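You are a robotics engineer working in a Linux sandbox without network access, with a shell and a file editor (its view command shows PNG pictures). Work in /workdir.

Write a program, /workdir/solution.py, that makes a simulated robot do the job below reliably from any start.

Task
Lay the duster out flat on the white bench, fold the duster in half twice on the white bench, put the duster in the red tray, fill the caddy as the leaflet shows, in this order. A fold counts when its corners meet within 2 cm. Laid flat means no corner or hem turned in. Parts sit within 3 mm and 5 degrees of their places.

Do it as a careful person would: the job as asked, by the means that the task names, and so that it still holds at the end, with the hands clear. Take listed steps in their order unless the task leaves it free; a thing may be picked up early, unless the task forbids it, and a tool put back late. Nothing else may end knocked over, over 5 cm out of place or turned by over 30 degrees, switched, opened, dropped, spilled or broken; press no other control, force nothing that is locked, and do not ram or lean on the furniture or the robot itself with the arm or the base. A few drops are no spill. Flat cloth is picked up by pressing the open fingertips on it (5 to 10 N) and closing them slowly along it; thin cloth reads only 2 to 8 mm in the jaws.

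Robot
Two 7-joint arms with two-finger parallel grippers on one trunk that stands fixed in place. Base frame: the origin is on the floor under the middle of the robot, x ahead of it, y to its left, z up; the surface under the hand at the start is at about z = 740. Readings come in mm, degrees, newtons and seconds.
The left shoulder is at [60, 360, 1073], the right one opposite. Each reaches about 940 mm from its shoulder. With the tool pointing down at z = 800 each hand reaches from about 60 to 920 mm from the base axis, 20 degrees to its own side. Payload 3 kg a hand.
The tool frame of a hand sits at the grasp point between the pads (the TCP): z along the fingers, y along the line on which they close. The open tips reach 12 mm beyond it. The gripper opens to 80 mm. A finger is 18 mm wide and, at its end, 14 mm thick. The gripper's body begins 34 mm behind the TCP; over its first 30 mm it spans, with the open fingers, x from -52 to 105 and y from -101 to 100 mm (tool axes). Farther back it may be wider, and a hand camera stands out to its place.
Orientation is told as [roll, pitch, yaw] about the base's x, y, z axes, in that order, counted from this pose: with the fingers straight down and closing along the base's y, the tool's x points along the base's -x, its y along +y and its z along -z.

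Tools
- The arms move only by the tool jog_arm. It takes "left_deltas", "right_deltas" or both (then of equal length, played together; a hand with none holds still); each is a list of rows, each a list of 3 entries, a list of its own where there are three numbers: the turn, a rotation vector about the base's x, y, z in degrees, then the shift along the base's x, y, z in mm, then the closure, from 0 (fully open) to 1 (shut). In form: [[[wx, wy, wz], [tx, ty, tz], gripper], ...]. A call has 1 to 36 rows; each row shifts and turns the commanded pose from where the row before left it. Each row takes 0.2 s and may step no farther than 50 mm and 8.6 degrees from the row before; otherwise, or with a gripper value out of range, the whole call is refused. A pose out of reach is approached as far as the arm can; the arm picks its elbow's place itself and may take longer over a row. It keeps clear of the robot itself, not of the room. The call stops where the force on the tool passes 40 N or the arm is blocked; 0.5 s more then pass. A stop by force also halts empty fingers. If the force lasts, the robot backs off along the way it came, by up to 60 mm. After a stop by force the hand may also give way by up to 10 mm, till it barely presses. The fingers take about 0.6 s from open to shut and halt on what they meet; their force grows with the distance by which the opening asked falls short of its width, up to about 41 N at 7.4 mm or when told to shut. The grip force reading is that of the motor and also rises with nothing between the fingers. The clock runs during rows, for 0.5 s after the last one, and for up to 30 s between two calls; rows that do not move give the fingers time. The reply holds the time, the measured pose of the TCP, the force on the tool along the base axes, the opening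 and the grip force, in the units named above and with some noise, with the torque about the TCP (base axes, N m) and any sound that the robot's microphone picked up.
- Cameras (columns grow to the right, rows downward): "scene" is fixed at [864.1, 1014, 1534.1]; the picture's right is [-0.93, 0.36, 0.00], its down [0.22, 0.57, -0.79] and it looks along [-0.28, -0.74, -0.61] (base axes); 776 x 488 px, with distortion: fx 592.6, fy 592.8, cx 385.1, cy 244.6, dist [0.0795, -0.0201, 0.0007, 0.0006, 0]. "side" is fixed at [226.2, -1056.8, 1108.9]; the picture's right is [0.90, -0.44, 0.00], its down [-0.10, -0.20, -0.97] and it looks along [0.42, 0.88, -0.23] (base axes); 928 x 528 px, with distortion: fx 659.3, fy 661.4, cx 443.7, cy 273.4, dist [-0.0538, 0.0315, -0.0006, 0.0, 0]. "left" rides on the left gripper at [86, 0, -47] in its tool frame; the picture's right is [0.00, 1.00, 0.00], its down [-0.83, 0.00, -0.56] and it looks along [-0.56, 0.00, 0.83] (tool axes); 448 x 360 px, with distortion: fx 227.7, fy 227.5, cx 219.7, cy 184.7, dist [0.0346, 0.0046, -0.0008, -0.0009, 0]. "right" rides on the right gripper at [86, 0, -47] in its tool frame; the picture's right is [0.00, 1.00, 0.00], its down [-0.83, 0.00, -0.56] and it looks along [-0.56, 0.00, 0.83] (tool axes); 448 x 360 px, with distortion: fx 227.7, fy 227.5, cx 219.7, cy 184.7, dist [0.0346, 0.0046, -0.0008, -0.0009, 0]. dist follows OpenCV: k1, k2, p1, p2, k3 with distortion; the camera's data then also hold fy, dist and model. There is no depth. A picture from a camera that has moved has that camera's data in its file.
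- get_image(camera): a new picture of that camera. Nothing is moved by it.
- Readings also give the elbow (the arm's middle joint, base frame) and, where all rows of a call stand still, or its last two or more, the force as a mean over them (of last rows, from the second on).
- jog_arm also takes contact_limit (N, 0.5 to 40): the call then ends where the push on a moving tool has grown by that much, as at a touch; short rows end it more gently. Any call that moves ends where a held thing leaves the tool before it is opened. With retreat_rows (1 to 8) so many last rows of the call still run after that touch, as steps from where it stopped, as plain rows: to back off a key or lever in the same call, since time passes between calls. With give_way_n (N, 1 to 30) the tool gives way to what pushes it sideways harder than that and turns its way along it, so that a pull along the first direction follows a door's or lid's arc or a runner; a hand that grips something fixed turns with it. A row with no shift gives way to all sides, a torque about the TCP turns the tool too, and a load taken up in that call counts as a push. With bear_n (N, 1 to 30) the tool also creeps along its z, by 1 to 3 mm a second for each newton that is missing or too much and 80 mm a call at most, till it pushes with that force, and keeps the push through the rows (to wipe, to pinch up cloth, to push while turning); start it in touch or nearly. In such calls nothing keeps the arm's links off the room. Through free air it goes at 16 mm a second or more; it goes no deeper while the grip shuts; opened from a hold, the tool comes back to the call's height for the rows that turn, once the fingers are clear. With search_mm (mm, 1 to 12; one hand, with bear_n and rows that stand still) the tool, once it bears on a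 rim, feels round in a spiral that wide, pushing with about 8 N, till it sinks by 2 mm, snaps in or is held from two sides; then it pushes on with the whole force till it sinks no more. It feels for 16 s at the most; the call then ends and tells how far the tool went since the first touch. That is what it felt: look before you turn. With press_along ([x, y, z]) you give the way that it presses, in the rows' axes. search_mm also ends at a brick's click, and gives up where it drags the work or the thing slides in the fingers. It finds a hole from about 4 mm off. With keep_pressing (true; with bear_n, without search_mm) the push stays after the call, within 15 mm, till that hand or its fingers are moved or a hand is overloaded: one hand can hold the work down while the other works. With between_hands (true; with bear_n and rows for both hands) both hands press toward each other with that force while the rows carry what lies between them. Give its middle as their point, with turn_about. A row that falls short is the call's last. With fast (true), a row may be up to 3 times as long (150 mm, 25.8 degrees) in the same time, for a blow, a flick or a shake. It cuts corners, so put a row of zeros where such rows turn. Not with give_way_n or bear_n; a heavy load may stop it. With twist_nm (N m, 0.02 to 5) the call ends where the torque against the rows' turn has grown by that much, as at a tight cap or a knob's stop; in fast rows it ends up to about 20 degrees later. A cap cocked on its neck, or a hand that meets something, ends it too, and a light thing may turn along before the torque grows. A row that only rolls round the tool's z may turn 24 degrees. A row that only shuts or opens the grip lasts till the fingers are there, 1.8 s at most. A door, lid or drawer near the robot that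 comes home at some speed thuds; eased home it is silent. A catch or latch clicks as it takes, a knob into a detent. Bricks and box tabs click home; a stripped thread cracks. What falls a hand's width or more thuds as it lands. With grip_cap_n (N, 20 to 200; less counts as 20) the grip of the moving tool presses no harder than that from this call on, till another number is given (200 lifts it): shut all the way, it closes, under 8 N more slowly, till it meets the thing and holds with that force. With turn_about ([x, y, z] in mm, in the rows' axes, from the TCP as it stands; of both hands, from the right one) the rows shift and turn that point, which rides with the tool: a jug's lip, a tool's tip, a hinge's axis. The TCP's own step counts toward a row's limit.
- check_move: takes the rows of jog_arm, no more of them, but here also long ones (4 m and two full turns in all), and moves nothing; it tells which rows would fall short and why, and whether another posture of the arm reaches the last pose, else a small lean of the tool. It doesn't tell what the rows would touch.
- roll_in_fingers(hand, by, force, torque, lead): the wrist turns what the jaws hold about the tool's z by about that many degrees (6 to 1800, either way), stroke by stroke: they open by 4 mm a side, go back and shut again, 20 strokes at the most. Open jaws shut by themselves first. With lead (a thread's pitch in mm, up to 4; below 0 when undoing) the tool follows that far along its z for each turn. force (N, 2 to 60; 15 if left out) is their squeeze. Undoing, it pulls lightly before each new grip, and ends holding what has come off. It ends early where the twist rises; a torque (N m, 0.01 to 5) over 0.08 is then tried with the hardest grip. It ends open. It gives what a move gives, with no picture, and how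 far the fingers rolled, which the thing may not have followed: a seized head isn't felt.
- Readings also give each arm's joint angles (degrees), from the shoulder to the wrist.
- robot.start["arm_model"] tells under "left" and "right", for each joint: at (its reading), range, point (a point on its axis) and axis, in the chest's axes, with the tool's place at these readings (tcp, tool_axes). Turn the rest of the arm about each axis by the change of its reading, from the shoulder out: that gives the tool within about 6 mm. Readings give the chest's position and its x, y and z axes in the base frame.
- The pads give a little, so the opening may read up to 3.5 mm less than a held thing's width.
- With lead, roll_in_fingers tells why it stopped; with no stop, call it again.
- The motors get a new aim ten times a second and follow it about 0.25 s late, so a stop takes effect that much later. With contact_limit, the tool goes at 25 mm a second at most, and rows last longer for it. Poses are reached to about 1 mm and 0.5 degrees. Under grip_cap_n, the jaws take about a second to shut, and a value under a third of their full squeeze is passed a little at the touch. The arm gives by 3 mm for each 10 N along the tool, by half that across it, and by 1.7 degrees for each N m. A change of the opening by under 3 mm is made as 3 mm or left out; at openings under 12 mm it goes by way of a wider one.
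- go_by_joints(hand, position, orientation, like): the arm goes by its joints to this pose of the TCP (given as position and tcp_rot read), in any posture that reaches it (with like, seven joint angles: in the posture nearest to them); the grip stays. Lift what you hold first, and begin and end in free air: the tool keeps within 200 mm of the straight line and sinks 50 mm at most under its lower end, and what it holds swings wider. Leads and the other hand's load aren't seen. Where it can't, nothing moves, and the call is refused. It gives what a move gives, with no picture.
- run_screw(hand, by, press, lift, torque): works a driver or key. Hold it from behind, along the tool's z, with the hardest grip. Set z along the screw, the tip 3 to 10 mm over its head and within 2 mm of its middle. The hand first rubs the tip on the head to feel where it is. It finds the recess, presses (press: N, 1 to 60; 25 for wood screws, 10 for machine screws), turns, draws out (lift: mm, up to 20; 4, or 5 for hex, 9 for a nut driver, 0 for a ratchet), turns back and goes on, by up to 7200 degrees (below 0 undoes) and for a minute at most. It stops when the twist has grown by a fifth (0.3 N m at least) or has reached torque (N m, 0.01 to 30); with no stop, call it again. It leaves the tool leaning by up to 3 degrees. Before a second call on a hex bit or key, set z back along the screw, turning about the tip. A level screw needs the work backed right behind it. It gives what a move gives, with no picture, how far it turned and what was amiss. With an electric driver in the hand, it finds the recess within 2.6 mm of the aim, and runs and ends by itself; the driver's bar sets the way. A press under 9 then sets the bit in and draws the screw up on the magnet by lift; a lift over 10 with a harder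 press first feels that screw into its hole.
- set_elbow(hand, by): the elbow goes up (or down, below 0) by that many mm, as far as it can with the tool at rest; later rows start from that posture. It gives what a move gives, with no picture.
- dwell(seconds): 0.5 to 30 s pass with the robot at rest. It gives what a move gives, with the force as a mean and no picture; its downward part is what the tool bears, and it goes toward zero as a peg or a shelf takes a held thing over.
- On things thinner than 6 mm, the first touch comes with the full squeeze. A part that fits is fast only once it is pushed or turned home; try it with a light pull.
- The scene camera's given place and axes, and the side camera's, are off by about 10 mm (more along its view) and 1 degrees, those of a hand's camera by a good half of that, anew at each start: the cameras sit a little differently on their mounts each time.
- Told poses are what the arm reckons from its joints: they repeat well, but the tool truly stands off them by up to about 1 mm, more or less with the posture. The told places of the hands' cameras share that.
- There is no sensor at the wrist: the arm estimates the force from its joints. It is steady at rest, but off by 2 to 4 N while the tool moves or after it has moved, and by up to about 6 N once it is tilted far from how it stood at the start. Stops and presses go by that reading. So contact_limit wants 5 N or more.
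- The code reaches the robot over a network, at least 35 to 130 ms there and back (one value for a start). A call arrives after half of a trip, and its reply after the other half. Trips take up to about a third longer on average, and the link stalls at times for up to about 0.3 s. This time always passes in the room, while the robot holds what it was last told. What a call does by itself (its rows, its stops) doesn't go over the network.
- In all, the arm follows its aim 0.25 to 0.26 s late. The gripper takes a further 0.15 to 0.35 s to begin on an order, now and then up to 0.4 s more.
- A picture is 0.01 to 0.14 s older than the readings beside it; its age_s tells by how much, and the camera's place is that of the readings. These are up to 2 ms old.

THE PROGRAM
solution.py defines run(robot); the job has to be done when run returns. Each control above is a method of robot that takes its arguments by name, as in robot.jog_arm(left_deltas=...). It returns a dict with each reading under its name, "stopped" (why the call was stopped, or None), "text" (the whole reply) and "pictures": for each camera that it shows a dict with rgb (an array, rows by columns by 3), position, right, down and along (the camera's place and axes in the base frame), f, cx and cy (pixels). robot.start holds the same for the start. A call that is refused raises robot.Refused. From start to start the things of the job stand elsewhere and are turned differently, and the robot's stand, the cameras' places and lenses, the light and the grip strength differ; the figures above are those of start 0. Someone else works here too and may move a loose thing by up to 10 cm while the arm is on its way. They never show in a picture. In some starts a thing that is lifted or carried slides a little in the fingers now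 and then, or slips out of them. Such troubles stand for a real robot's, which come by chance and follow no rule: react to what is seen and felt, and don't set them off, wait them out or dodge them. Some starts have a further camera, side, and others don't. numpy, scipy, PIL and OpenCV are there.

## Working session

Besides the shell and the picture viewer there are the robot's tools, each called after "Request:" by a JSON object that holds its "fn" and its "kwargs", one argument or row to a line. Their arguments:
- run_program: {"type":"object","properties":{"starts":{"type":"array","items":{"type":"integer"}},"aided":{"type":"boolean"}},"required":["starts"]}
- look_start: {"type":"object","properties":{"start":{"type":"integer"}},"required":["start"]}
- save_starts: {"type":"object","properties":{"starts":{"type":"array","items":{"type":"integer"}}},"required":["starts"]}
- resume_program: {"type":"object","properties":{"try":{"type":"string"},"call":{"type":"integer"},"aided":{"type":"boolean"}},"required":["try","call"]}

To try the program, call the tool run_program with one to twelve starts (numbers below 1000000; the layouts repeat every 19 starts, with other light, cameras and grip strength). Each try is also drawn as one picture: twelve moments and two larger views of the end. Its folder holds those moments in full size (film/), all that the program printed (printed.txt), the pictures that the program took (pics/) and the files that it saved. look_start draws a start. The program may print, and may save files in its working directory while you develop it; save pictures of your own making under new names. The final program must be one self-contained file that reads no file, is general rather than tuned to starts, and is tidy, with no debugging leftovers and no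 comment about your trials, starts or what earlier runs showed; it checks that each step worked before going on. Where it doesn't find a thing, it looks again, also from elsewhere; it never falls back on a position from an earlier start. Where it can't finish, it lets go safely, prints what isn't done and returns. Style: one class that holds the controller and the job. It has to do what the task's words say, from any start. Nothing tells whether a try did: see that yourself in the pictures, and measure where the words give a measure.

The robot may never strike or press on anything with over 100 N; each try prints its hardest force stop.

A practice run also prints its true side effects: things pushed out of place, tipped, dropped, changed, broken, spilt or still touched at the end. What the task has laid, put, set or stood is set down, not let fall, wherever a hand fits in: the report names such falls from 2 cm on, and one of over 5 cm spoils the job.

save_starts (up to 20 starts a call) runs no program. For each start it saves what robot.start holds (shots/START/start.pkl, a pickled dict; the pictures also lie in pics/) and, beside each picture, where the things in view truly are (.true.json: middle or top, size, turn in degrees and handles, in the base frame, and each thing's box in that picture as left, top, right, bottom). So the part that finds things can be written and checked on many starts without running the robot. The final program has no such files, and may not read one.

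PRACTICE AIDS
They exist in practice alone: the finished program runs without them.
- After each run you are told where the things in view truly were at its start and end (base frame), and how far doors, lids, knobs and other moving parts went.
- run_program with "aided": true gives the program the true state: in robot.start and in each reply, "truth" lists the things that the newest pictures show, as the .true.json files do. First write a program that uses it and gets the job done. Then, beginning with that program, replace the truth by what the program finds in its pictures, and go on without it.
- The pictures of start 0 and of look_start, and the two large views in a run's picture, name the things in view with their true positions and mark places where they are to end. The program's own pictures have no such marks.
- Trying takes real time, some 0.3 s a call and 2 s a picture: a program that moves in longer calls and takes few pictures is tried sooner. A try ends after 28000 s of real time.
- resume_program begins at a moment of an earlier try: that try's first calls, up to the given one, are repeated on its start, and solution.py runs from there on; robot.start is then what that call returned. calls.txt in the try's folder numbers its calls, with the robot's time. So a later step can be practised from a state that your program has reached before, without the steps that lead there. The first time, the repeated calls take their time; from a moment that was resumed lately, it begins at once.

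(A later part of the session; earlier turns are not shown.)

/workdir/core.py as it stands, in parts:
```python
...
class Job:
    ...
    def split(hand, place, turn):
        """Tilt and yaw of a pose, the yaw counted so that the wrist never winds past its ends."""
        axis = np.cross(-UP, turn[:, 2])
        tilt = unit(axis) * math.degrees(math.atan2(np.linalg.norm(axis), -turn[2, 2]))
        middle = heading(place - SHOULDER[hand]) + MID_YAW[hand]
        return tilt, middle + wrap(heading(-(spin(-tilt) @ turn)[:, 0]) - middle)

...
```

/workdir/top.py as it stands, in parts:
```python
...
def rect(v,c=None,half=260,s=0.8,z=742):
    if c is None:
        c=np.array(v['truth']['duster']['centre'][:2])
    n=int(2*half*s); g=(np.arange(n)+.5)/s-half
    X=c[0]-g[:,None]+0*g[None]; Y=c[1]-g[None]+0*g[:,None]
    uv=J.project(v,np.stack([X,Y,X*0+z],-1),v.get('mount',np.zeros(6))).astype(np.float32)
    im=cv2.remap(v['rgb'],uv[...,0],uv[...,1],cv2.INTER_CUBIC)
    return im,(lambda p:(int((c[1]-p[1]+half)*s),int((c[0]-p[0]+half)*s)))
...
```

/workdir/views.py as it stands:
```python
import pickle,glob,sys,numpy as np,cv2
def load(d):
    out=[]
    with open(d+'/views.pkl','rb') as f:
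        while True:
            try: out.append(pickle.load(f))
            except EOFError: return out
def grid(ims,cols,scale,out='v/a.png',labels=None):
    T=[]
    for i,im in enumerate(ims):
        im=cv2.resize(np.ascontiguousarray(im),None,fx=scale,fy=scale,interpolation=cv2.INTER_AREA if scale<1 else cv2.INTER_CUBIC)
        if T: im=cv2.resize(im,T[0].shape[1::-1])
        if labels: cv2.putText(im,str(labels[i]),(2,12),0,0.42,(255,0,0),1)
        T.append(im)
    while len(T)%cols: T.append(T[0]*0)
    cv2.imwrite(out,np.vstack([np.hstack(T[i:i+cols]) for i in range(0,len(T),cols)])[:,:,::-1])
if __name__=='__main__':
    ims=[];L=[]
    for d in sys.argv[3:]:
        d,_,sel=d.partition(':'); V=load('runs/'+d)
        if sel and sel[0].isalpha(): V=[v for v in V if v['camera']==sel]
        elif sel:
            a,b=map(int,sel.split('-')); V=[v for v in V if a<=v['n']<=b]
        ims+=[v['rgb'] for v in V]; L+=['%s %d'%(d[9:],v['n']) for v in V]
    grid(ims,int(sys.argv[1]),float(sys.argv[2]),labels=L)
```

View /workdir/v/b.png

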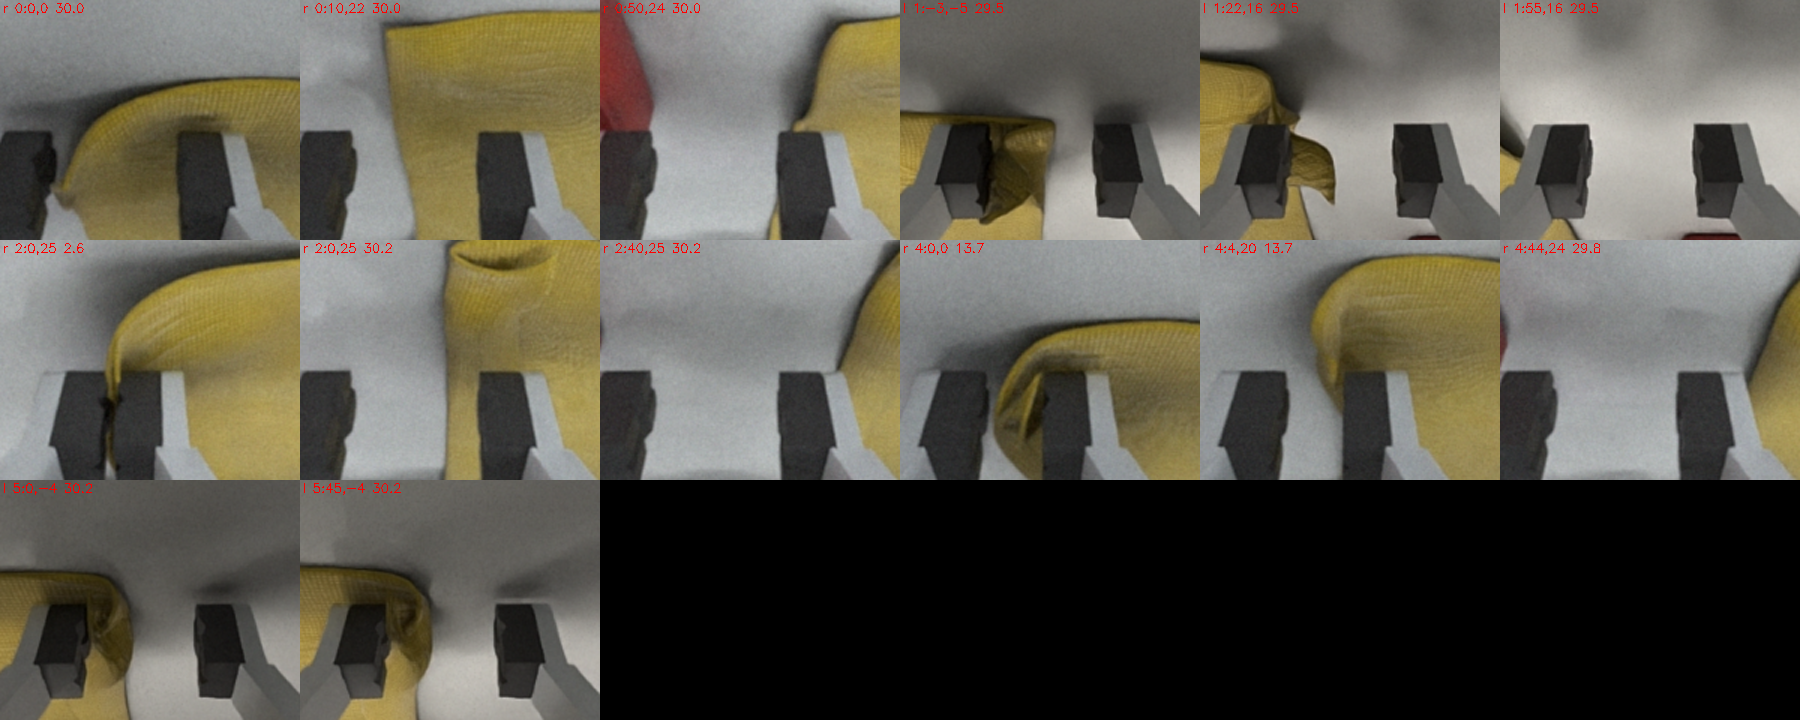

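```bash
cd /workdir && python3 top.py 4 1.0 022_start40:4,25,49,70,87,107,126,143; grep -h "pinched\|closed\|press" runs/022_start40/log.txt | cut -c1-200 | head -40
```

```text
[  8 203.9|  25] press {'left': (np.float64(754.5), np.float64(-7.6)), 'right': (np.float64(755.3), np.float64(-5.1))}
[  9 205.2|  29] press {'left': (np.float64(754.2), np.float64(-4.9)), 'right': (np.float64(755.1), np.float64(-2.8))}
[ 10 206.4|  36] press {'left': (np.float64(754.0), np.float64(-2.3)), 'right': (np.float64(755.0), np.float64(-0.3))}
[ 11 207.5|  40] press {'left': (np.float64(753.9), np.float64(0.2)), 'right': (np.float64(755.0), np.float64(-0.5))}
[ 12 209.9|  52] closed {'left': (np.float64(754.0), np.float64(-0.4)), 'right': (np.float64(755.0), np.float64(4.4))}
[ 13 210.7|  56] pinched {'left': 2.6, 'right': 2.6}
[ 29 238.1| 146] press {'left': (np.float64(755.3), np.float64(-6.3)), 'right': (np.float64(755.7), np.float64(-4.9))}
[ 30 239.3| 150] press {'left': (np.float64(755.2), np.float64(-3.1)), 'right': (np.float64(755.3), np.float64(18.1))}
[ 31 240.4| 155] press {'left': (np.float64(755.1), np.float64(2.2)), 'right': (np.float64(756.4), np.float64(-8.3))}
[ 32 241.6| 159] press {'left': (np.float64(755.0), np.float64(3.9)), 'right': (np.float64(755.7), np.float64(0.4))}
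[ 34 244.9| 172] closed {'left': (np.float64(755.8), np.float64(-7.5)), 'right': (np.float64(756.0), np.float64(-8.0))}
[ 35 245.6| 178] pinched {'left': 3.4, 'right': 2.6}
[ 53 279.9| 280] press {'left': (np.float64(755.3), np.float64(-6.0)), 'right': (np.float64(755.5), np.float64(-4.4))}
[ 54 281.1| 284] press {'left': (np.float64(755.0), np.float64(-2.5)), 'right': (np.float64(755.3), np.float64(-0.9))}
[ 55 282.2| 288] press {'left': (np.float64(755.0), np.float64(-2.6)), 'right': (np.float64(755.2), np.float64(2.2))}
[ 56 283.4| 291] press {'left': (np.float64(754.9), np.float64(-0.2)), 'right': (np.float64(755.3), np.float64(-0.2))}
[ 57 285.8| 301] closed {'left': (np.float64(755.2), np.float64(5.9)), 'right': (np.float64(756.0), np.float64(-4.9))}
[ 58 287.0| 306] pinched {'left': 2.4, 'right': 2.6}
[ 74 314.8| 386] press {'left': (np.float64(755.5), np.float64(-6.4)), 'right': (np.float64(754.6), np.float64(-5.0))}
[ 75 315.9| 389] press {'left': (np.float64(755.3), np.float64(-3.1)), 'right': (np.float64(754.4), np.float64(-1.2))}
[ 76 317.1| 393] press {'left': (np.float64(755.2), np.float64(-0.1)), 'right': (np.float64(754.5), np.float64(-1.4))}
[ 77 319.5| 404] closed {'left': (np.float64(755.5), np.float64(0.4)), 'right': (np.float64(754.8), np.float64(10.9))}
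[ 78 320.4| 410] pinched {'left': 2.4, 'right': 2.6}
[ 91 349.5| 490] press {'left': (np.float64(755.5), np.float64(-3.0)), 'right': (np.float64(755.6), np.float64(-2.9))}
[ 92 350.6| 494] press {'left': (np.float64(755.3), np.float64(-0.7)), 'right': (np.float64(755.6), np.float64(-2.7))}
[ 93 351.8| 497] press {'left': (np.float64(755.3), np.float64(-0.9)), 'right': (np.float64(755.4), np.float64(1.1))}
[ 94 354.0| 507] closed {'left': (np.float64(755.6), np.float64(-3.9)), 'right': (np.float64(756.0), np.float64(-6.5))}
[ 95 354.7| 510] pinched {'left': 2.4, 'right': 2.6}
[111 383.0| 601] press {'left': (np.float64(755.6), np.float64(-5.5)), 'right': (np.float64(754.7), np.float64(-3.0))}
[112 384.2| 605] press {'left': (np.float64(755.3), np.float64(-1.3)), 'right': (np.float64(754.5), np.float64(-0.5))}
[113 386.7| 612] closed {'left': (np.float64(755.6), np.float64(-5.3)), 'right': (np.float64(754.6), np.float64(-4.7))}
[114 387.7| 616] pinched {'left': 2.6, 'right': 2.6}
[130 417.7| 700] press {'left': (np.float64(753.9), np.float64(-7.9)), 'right': (np.float64(755.3), np.float64(-6.0))}
[131 418.8| 704] press {'left': (np.float64(753.4), np.float64(-3.1)), 'right': (np.float64(755.1), np.float64(-2.4))}
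[132 420.0| 708] press {'left': (np.float64(753.4), np.float64(-1.0)), 'right': (np.float64(754.9), np.float64(0.1))}
[133 422.4| 718] closed {'left': (np.float64(753.8), np.float64(-1.7)), 'right': (np.float64(755.6), np.float64(-5.6))}
[134 423.6| 724] pinched {'left': 2.2, 'right': 1.9}
```

View /workdir/v/a.png

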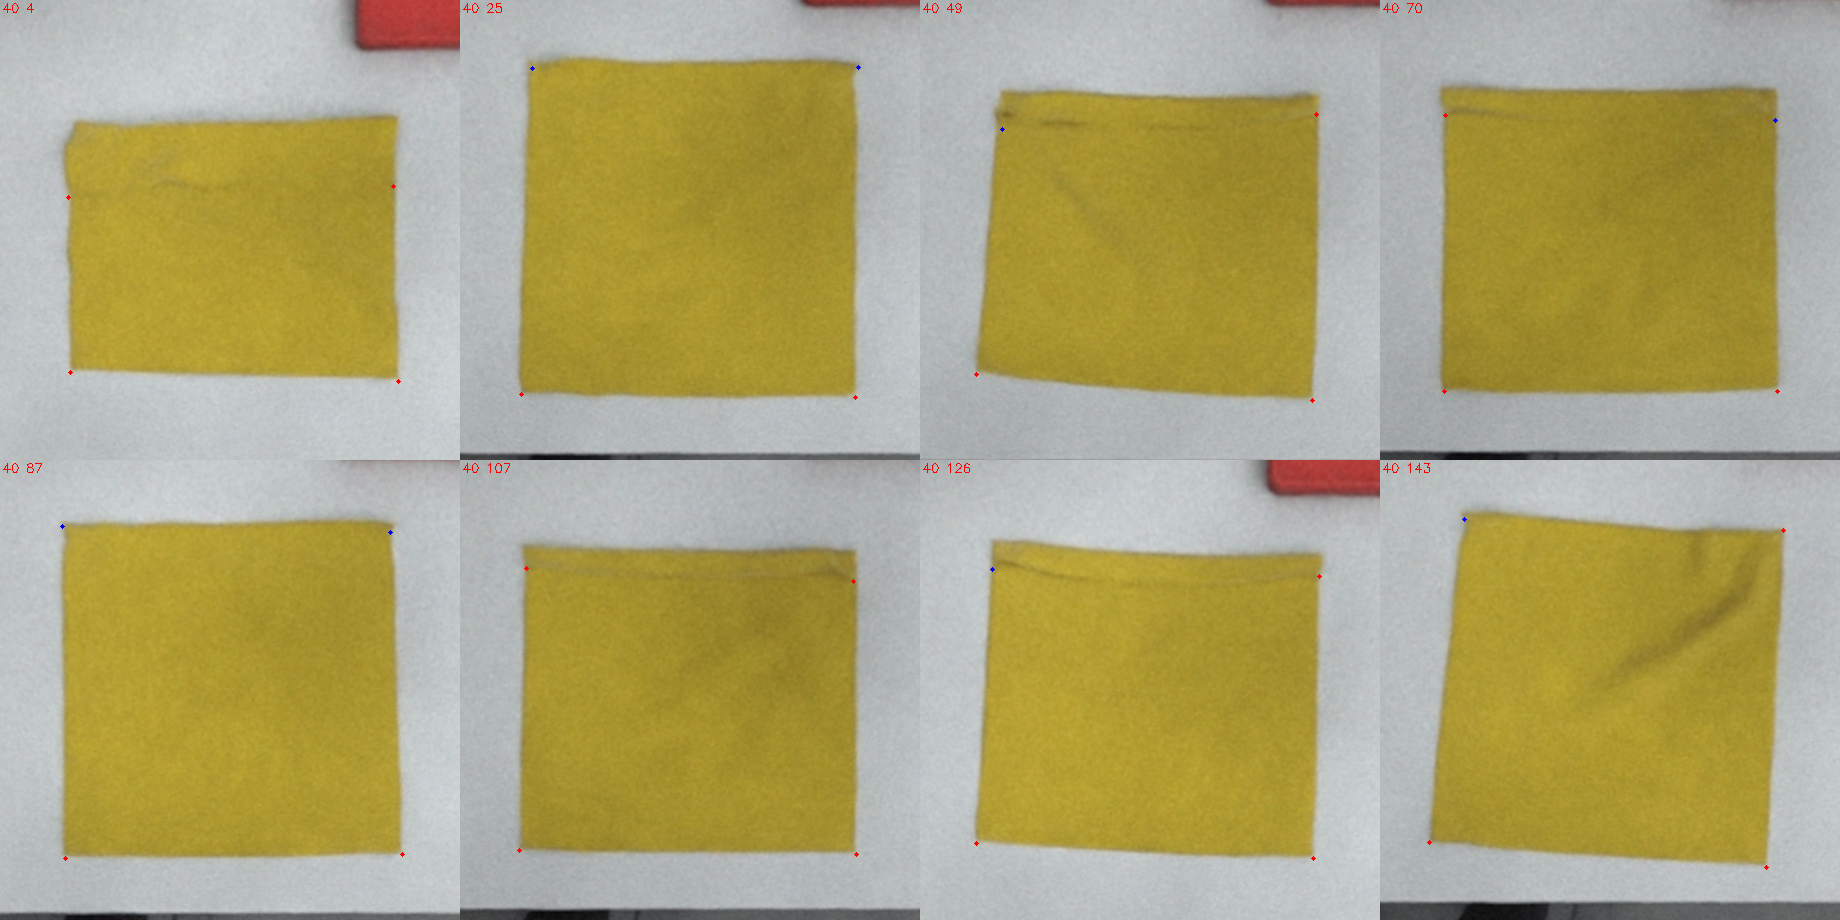

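```bash
cd /workdir
python3 seq.py '015_*' '016_*' | cut -c1-330 | grep -v '^$'; grep -h "^\[.*\] [A-Z][A-Za-z]* " runs/012_start1/log.txt | cut -c1-140 | head -30
```

```text
015_start0  [ 520. -220. (.28) D(.31) D(.28) T@79 short(.3) D short(.3) D(.32) T@126 short SETDOWN short(.33) D short(.34) D(.36) T@179 
015_start1   
015_start10  [ 594. -254. short(.28) D(.33) D(.28) T@74 short SETDOWN(.27) D(.25) D(.31) D(.39) T@139 short(.65) H@158 
015_start12   
015_start14   
015_start16  short short short short short short short 
015_start17  [ 493. -301. (.28) D(.33) D(.38) T@63 short(.66) E@80 short(.98) {7 9} H@97(.99) {9 14} E@113 miss(.97) {10 14} H@130(.98) {12 16} E@145 miss(.97) {10 13} H@160(1) {14 20} H@176(.99) {14 20} H@191 short(1) {7 10} H@207 
015_start2  [ 520. -263. short(.24) D short(.25) D(.34) T@63 short(.47) T@80(.45) E@99(.4) D(.27) D(.3) T@146(.46) E@165 miss 
015_start3   
015_start5  [ 595. -229. short(.23) D(.27) D(.34) T@72(.47) E@89 short(.47) T@106(.4) D(.31) D(.29) T@155 short(.44) E@172 
015_start8  [ 595. -220. short(.23) D short(.28) D(.23) T@65 short short(.44) E@84 short(.48) T@101 short(.35) D short(.27) D(.27) D(.37) T@159 
015_start9  [ 493. -253. (.27) D(.25) D(.29) T@63(.58) H@82 miss(.58) H@97(.97) {13 8} H@113(.91) {4 7} H@131(.87) {11 16} nr T@150(.48) E@167 miss(.44) D 
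016_start0  [ 520. -220. (.28) D(.29) D(.33) T@64(.44) E@83(.82) H@99 miss(.83) H@113(.99) {6 8}(.99) {5 8} H@134(1) {3 5}(1) {3 5} H@160 miss(.99) {7 11}(.99) {7 11} H@181(.99) {6 8}(.99) {6 9} H@205 miss(1) {8 12}(1) {8 12} H@230(1) {7 10}(1) {7 10} H@256 miss(.97) {8 11}(.97) {7 10} H@277 miss(.98) {5 8}(.98) {5 8} H@301(.99)
016_start1  [ 544. -227. short(.21) D(.32) T@55(.48) E@71 miss(.47) E@86(.81) H@104 miss(.78) H@118 short(.98) {4 6}(.98) {4 6} H@143(.99) {5 8} H@158 miss(.99) {6 8} H@172(.98) {9 13}(.98) {9 12} H@195(.89) {17 12} H@214(.98) {8 11} H@231(1) {5 8}(1) {2 3} H@252 miss(.97) {5 7}(.97) {4 7} H@273(1) {4 6} nr E@289(.98) {3 5}(.98)
016_start10  [ 594. -254. short(.28) D(.29) D(.26) T@78 SETDOWN(.33) D(.31) D(.23) T@129(.45) E@148(.47) nr T@166(.67) H@183 miss(.64) H@198 miss(.64) D(.33) D(.29) T@245(.48) T@263(.47) E@280(.99) {4 5} H@298(.99) {2 4}(1) {2 3}(.52) {8 10} FOLD1(.52) E@337(.45) nr E@355 short(.77) nr E@372(.81) H@388 miss(.81) nr H@403 miss(.7
016_start12  [ 545. -220. short(.25) D(.28) D(.36) T@67(.5) E@86(.63) H@105 miss(.63) H@119(.87) {18 9} H@134 miss(.84) H@146(.98) {6 10}(.99) {7 10} H@167(.95) {6 8}(.96) {6 8} H@191 miss(.96) {6 7}(.98) {5 7} H@213 miss(.97) {6 9}(.97) {6 9} H@236(1) {7 9} H@251(.98) {11 14}(.99) {6 8} H@273 miss(.97) {6 9}(.97) {5 8} H@294 mi
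016_start13  [ 543. -225. short(.29) D(.31) D(.34) T@66(.43) E@83(.37) D(.37) D(.31) T@131(.49) E@149(.97) {5 8}(.97) {6 9} H@176 miss(.96) {8 10} H@189(.89) {23 9} H@203 miss(.89) {14 6} H@218(.99) {3 4}(.99) {3 4} H@241 miss(.99) {3 4} H@255 miss(.98) {4 7} H@269 miss(.98) {5 7} H@286 miss(.97) {8 5} H@299(.98) {4 6}(.98) {4 6
016_start17  [ 499. -300. (.28) D(.33) D(.39) T@62(.45) T@79(.41) E@94 miss(.4) D(.27) D(.31) T@138(.44) E@155(.44) D(.31) D(.29) T@201(.44) E@217(.31) D(.28) D(.28) T@264(.48) T@284(.51) E@300(.45) D(.3) D(.37) T@347(.61) E@363(.97) {6 9} 
016_start2  [ 520. -266.  
016_start4  [ 520. -220.  
016_start5  [ 595. -229. short(.23) D(.35) D(.3) T@74(.61) H@91 short(.98) {12 16}(.99) {4 4} H@118 miss(.98) {7 8}(.98) {7 9} H@138 miss(.95) {6 7}(.95) {6 8} H@158 miss(.95) {5 7}(.95) {5 7} H@179(.88) {10 7} H@193(.9) {5 5} H@209 miss(.88) {6 9} H@224(.9) {5 7} H@239 miss(.89) {6 9} H@252 short short(.91) {5 6} H@270 miss(.89
016_start7  [ 520. -242.  
016_start8  [ 595. -220. short(.23) D(.32) D(.28) T@65(.36) D(.37) D(.29) T@114(.43) T@131(.41) T@146(.45) D(.29) D(.26) T@188(.32) D(.32) D(.29) T@234(.48) T@253(.45) T@271(.67) H@288(.97) {11 16} nr H@304(1) {9 12} H@319 short(.88) {10 14} H@335(.99) {8 11} H@350(.9) {19 14} H@365(.89) {7 3} H@380 
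016_start9  [ 499. -253.  
[  8  16.1|  26] TRUE look [[515, -71, 747], [587, -127, 741], [587, -180, 749], [633, 16, 741]] top 804.0 open 0.21
[  8  16.1|  26] DO D area 0.18 0.0 8.0 None
[ 17  29.1|  74] TRUE look [[514, -75, 745], [589, -122, 741], [600, -147, 744], [632, 16, 741]] top 799.0 open 0.21
[ 17  29.1|  74] DO D area 0.18 8.0 22.0 None
[ 27  55.0| 176] TRUE look [[577, -467, 745], [592, -430, 744], [557, -355, 742], [543, -317, 741]] top 803.0 open 0.18
[ 27  55.0| 176] DO D area 0.16 0.0 22.0 None
[ 37  90.2| 319] TRUE look [[664, -459, 774], [641, -372, 752], [458, -211, 741], [549, -318, 742]] top 789.0 open 0.31
[ 37  90.2| 319] DO T area 0.28 0.0 8.0 [[469.0, -249.0], [647.0, -489.0]]
[ 43 115.7| 419] STOP stopped in row 7 (right hand): the force on the tool changed by as much as was asked; the commanded 
[ 48 128.9| 479] TRUE look [[696, -395, 745], [588, -327, 741], [699, -45, 741], [500, -279, 741]] top 788.0 open 0.45
[ 48 128.9| 479] DO E area 0.42 0.0 8.0 [[693.0, -91.0], [529.0, -293.0]]
[ 57 144.4| 524] TRUE look [[697, -395, 745], [588, -327, 741], [716, -48, 762], [505, -284, 741]] top 788.0 open 0.44
[ 57 144.4| 524] DO E area 0.41 0.0 8.0 [[533.0, -274.0], [646.0, -378.0]]
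[ 67 171.3| 624] TRUE look [[645, -355, 741], [424, -288, 741], [424, -90, 741], [654, -129, 745]] top 780.0 open 0.58
[ 67 171.3| 624] DO H area 0.55 8.0 8.0 [[666.0, -121.0], [656.0, -382.0]]
[ 77 195.9| 711] TRUE look [[682, -349, 749], [452, -365, 741], [471, -28, 742], [672, -87, 760]] top 773.0 open 0.79
[ 77 195.9| 711] DO H area 0.74 8.0 8.0 [[674.0, -77.0], [698.0, -369.0]]
[ 87 222.2| 798] TRUE look [[682, -367, 744], [465, -353, 741], [501, -22, 743], [764, -88, 752]] top 774.0 open 0.76
[ 87 222.2| 798] DO E area 0.72 8.0 8.0 [[521.0, -104.0], [496.0, -343.0]]
[ 96 238.5| 839] TRUE look [[682, -367, 744], [470, -350, 741], [492, -44, 741], [764, -88, 752]] top 774.0 open 0.73
[ 96 238.5| 839] DO D area 0.69 0.0 8.0 None
[106 262.4| 914] TRUE look [[565, -319, 754], [666, -430, 744], [501, -325, 748], [434, -284, 761]] top 790.0 open 0.32
[106 262.4| 914] DO T area 0.30 0.0 22.0 [[456.0, -296.0], [646.0, -473.0]]
[112 285.2|1005] STOP stopped in row 10 (right hand): the force on the tool changed by as much as was asked; the commanded
[117 298.3|1066] TRUE look [[558, -276, 742], [650, -443, 741], [487, -229, 743], [730, -63, 764]] top 773.0 open 0.5
[117 298.3|1066] DO E area 0.47 0.0 22.0 [[520.0, -225.0], [660.0, -394.0]]
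[127 325.1|1164] TRUE look [[410, -381, 745], [652, -335, 742], [677, -76, 742], [441, -54, 741]] top 771.0 open 0.83
[127 325.1|1164] DO E area 0.80 8.0 22.0 [[465.0, -92.0], [440.0, -375.0]]
[137 349.7|1239] TRUE look [[677, -366, 746], [410, -366, 741], [404, -33, 744], [656, -43, 748]] top 761.0 open 0.87
[137 349.7|1239] DO H area 0.84 8.0 22.0 [[421.0, -362.0], [684.0, -359.0]]
```

```bash
cd /workdir && cat > tong.py <<'EOF'
import sys,re,glob,numpy as np,cv2
from views import load,grid
from top import rect
ims=[];L=[]
for d in sorted(glob.glob('runs/'+sys.argv[1])):
    V={v['n']:v for v in load(d)}
    lines=[l for l in open(d+'/log.txt') if l[0]=='[']
    prev=None
    for i,l in enumerate(lines):
        m=l[l.find('] ')+2:]; n=int(l[1:].split()[0])
        if m.startswith('TRUE'): last=n
        if m.startswith(sys.argv[2]):
            nxt=next((int(x[1:].split()[0]) for x in lines[i:] if '] TRUE' in x),None)
            if nxt is None or last not in V or nxt not in V: continue
            o0=V[last]['truth']['duster']['lies_open']
            if not float(sys.argv[3])<=o0<=float(sys.argv[4]): continue
            pts=re.findall(r'\[\s*(-?[\d.]+),?\s+(-?[\d.]+)',m)
            for k in (last,nxt):
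                im,f=rect(V[k],s=0.4,half=240)
                for p in V[k]['truth']['duster']['own_corners']: cv2.circle(im,f(p),2,(255,0,0) if p[2]<746 else (0,0,255),-1)
                if k==last:
                    for p in pts: cv2.circle(im,f([float(p[0]),float(p[1])]),6,(0,160,0),1)
                ims.append(im); L.append('%s %d %.2f'%(d[14:],k,V[k]['truth']['duster']['lies_open']))
a=int(sys.argv[5]) if len(sys.argv)>5 else 0
print(len(ims)//2); grid(ims[2*a:2*a+70],10,1.0,labels=L[2*a:2*a+70])
EOF
python3 tong.py '020_*' 'DO ends' 0 0.42
```

```text
36
```

View /workdir/v/a.png

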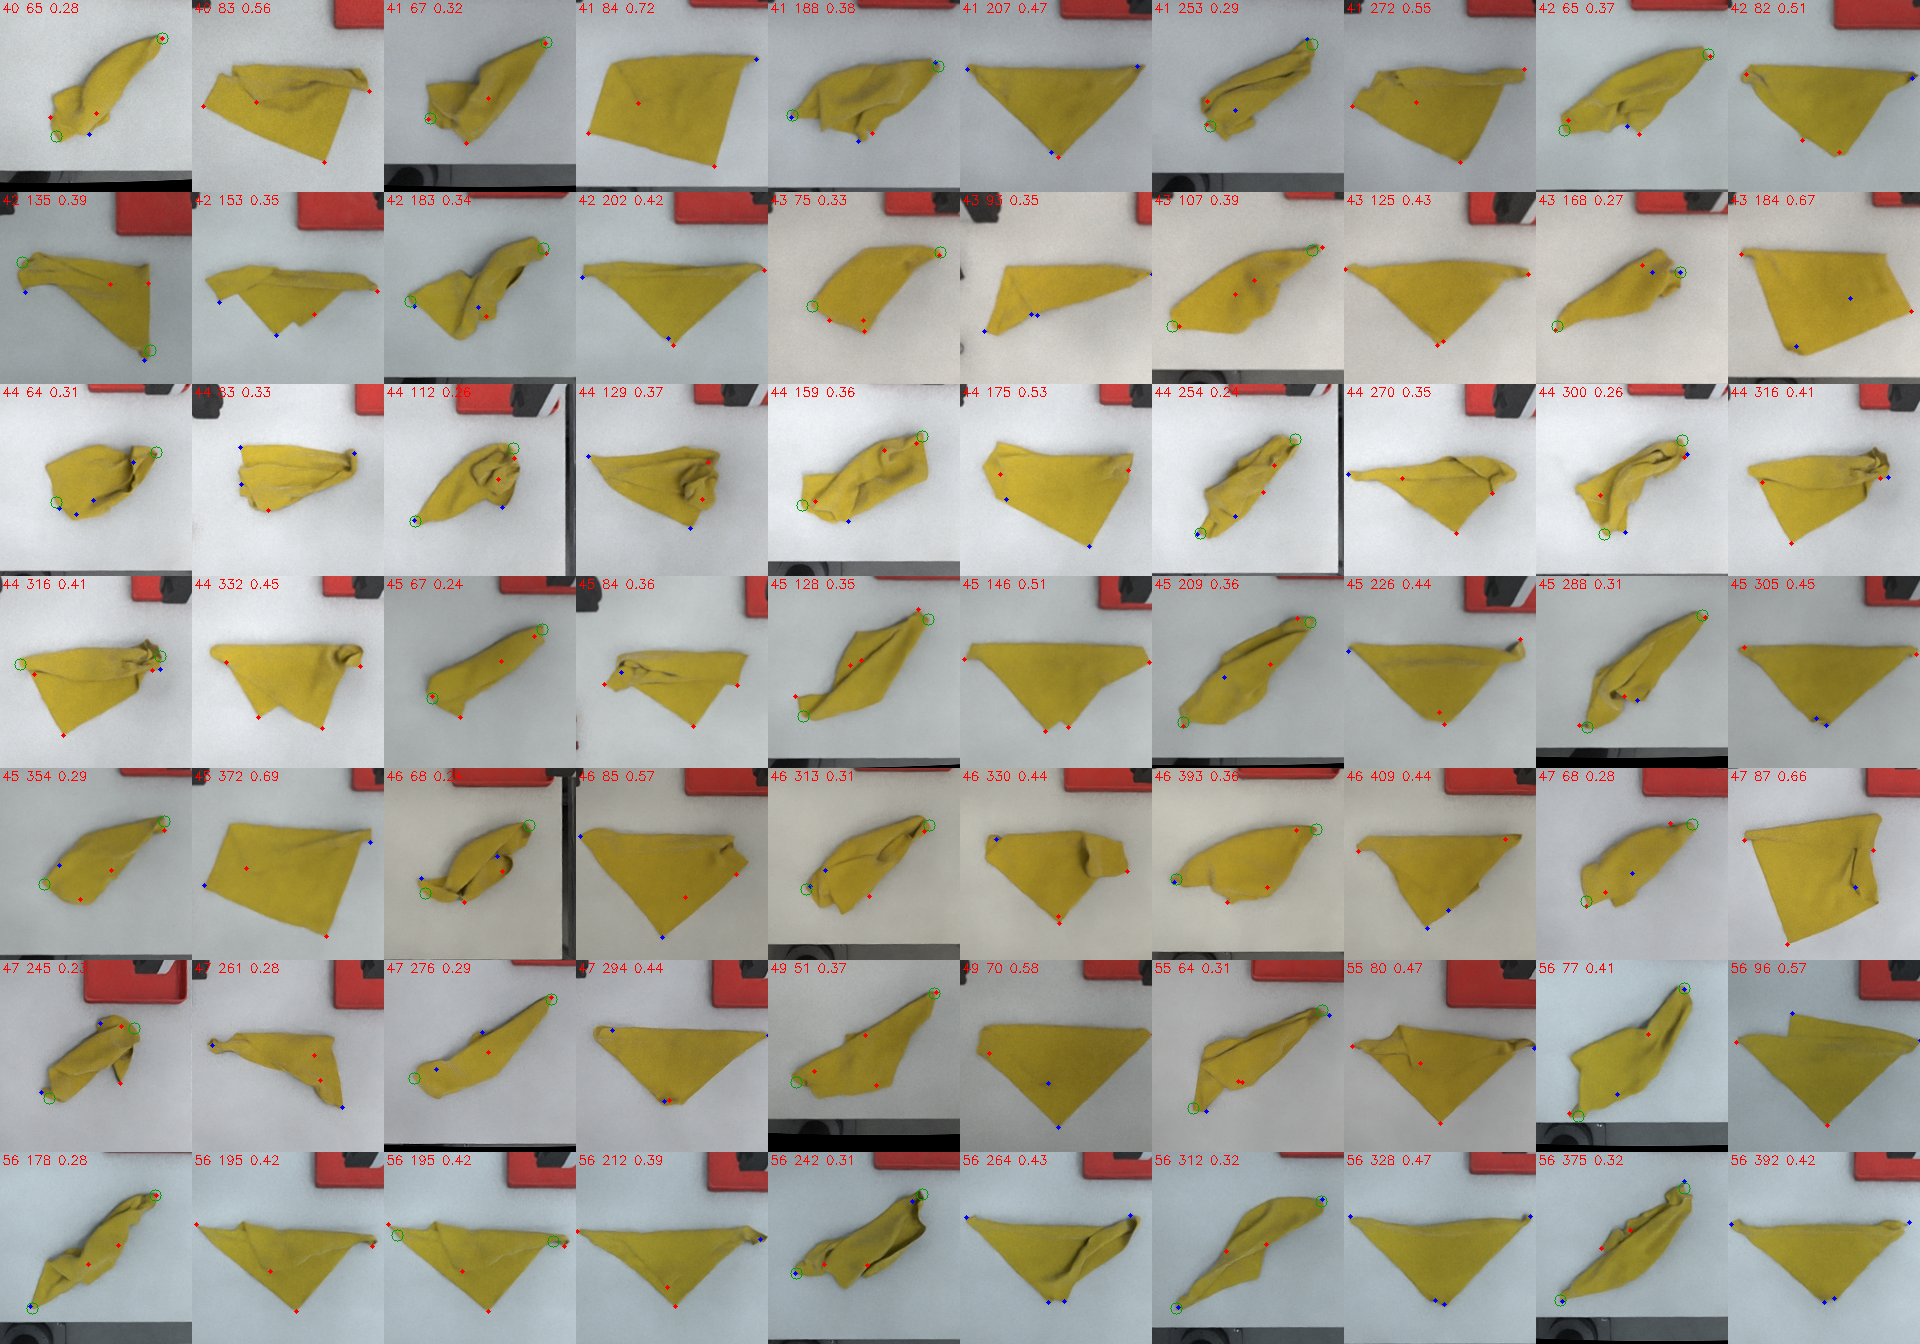

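```bash
cd /workdir && cat > tong.py <<'EOF'
import sys,re,glob,numpy as np,cv2
from views import load,grid
from top import rect
ims=[];L=[]
for d in sorted(sum((glob.glob('runs/'+g) for g in sys.argv[1].split(',')),[])):
    try: V={v['n']:v for v in load(d)}; lines=[l for l in open(d+'/log.txt') if l[0]=='[']
    except Exception: continue
    for i,l in enumerate(lines):
        m=l[l.find('] ')+2:]; n=int(l[1:].split()[0])
        if m.startswith('TRUE'): last=n
        if re.match(sys.argv[2],m):
            k=next((k for k,x in enumerate(lines[i:]) if '] TRUE' in x),None)
            if k is None: continue
            nxt=int(lines[i+k][1:].split()[0])
            if last not in V or nxt not in V: continue
            o0=V[last]['truth']['duster']['lies_open']
            if not float(sys.argv[3])<=o0<=float(sys.argv[4]): continue
            pts=re.findall(r'\[\s*(-?[\d.]+),?\s+(-?[\d.]+)',m)
            w=[re.findall(r': ([\d.]+)',x) for x in lines[i:i+k] if '] pinched' in x]
            if w and '0.0' in w[-1]: continue
            hold=re.findall(r'\], (-?[\d.]+), (-?[\d.]+)\)',m)
            for k in (last,nxt):
                im,f=rect(V[k],s=0.4,half=240)
                for p in V[k]['truth']['duster']['own_corners']: cv2.circle(im,f(p),2,(255,0,0) if p[2]<746 else (0,0,255),-1)
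                if k==last:
                    for p,h in zip(pts,hold+[('','')]*2):
                        cv2.circle(im,f([float(p[0]),float(p[1])]),6,(0,160,0),1); cv2.putText(im,h[1].split('.')[0],f([float(p[0]),float(p[1])-12]),0,0.35,(0,0,0))
                    cv2.putText(im,' '.join(w[-1]) if w else '',(4,186),0,0.45,(0,0,200))
                ims.append(im); L.append('%s %d %.2f'%(d[6:8]+'_'+d[14:],k,V[k]['truth']['duster']['lies_open']))
a=int(sys.argv[5]) if len(sys.argv)>5 else 0
print(len(ims)//2); grid(ims[2*a:2*a+70],10,1.0,labels=L[2*a:2*a+70])
EOF
python3 tong.py '020_*,016_*' 'DO edge' 0 0.57
```

```text
32
```

View /workdir/v/a.png

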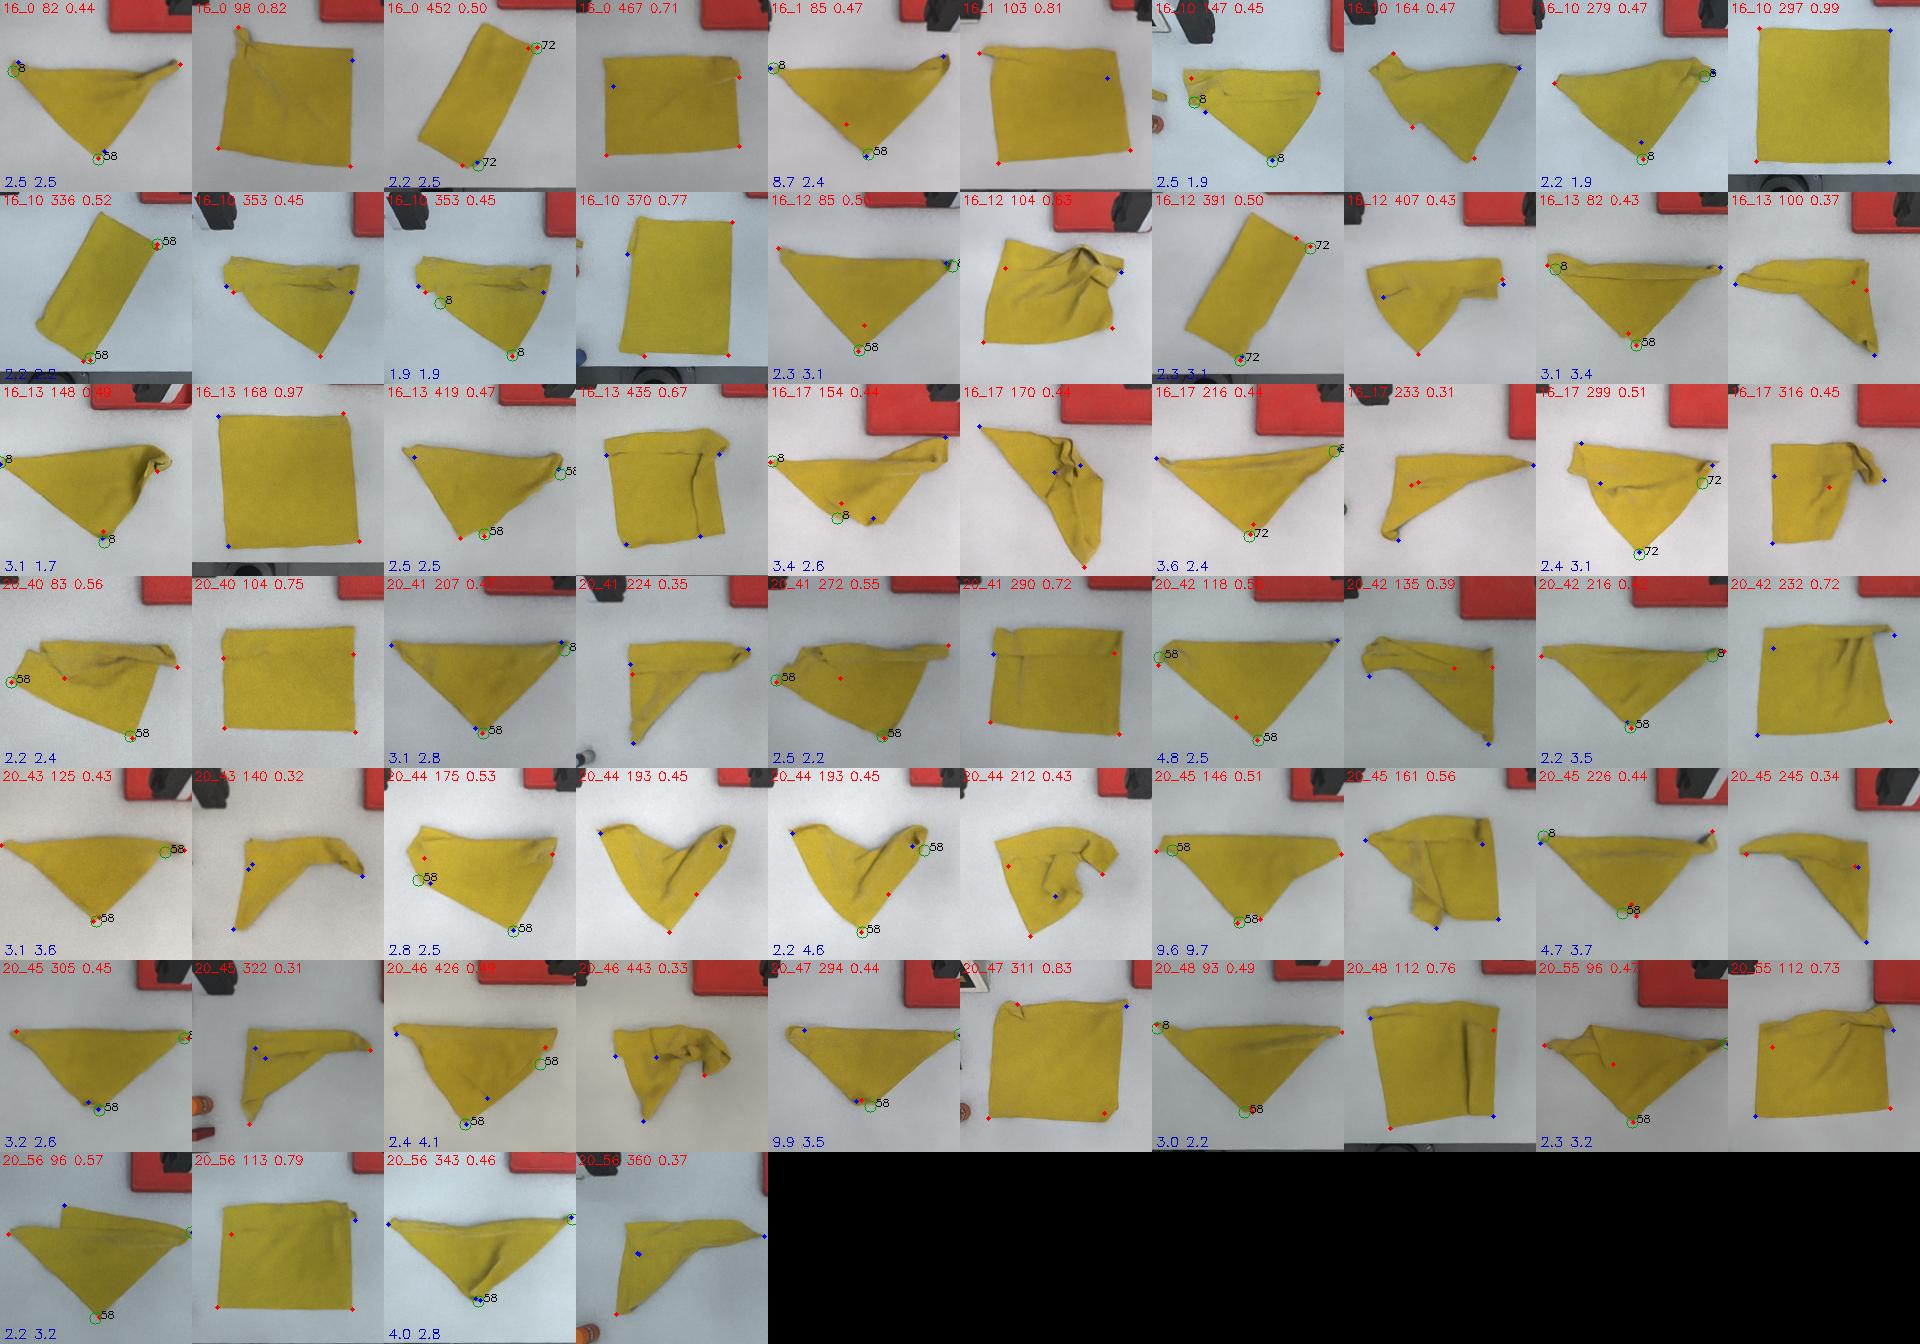

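```bash
cd /workdir
python3 tong.py '020_*' 'draw_out' 0 1 0; cp v/a.png v/b.png; python3 tong.py '020_*' 'draw_out' 0 1 35; grep -h pinched runs/020_*/log.txt runs/016_*/log.txt | grep -o "[0-9]*\.[0-9]*[,}]" | tr -d ',}' | sort -n | uniq -c | awk '{printf "%s:%s ",$2,$1}'
```

```text
65
65
0.0:69 0.3:1 1.3:1 1.4:2 1.5:4 1.6:1 1.7:6 1.8:29 1.9:41 2.0:27 2.1:12 2.2:70 2.3:21 2.4:45 2.5:147 2.6:96 2.7:17 2.8:40 2.9:23 3.0:31 3.1:22 3.2:20 3.3:6 3.4:15 3.5:15 3.6:16 3.7:9 3.8:13 3.9:1 4.0:6 4.1:5 4.2:5 4.3:4 4.4:2 4.5:2 4.6:10 4.7:2 4.8:4 4.9:1 5.0:4 5.3:2 5.4:2 5.7:1 6.0:1 6.1:1 6.2:3 6.4:1 6.5:1 7.0:2 7.1:1 8.0:1 8.1:1 8.2:1 8.6:1 8.7:1 9.2:1 9.5:1 9.6:1 9.7:1 9.9:2 10.0:1 10.8:1 11.1:1 11.2:1 11.3:1 11.5:2 11.8:1 12.0:1 12.2:1 12.3:2 12.7:1 13.2:2 
```

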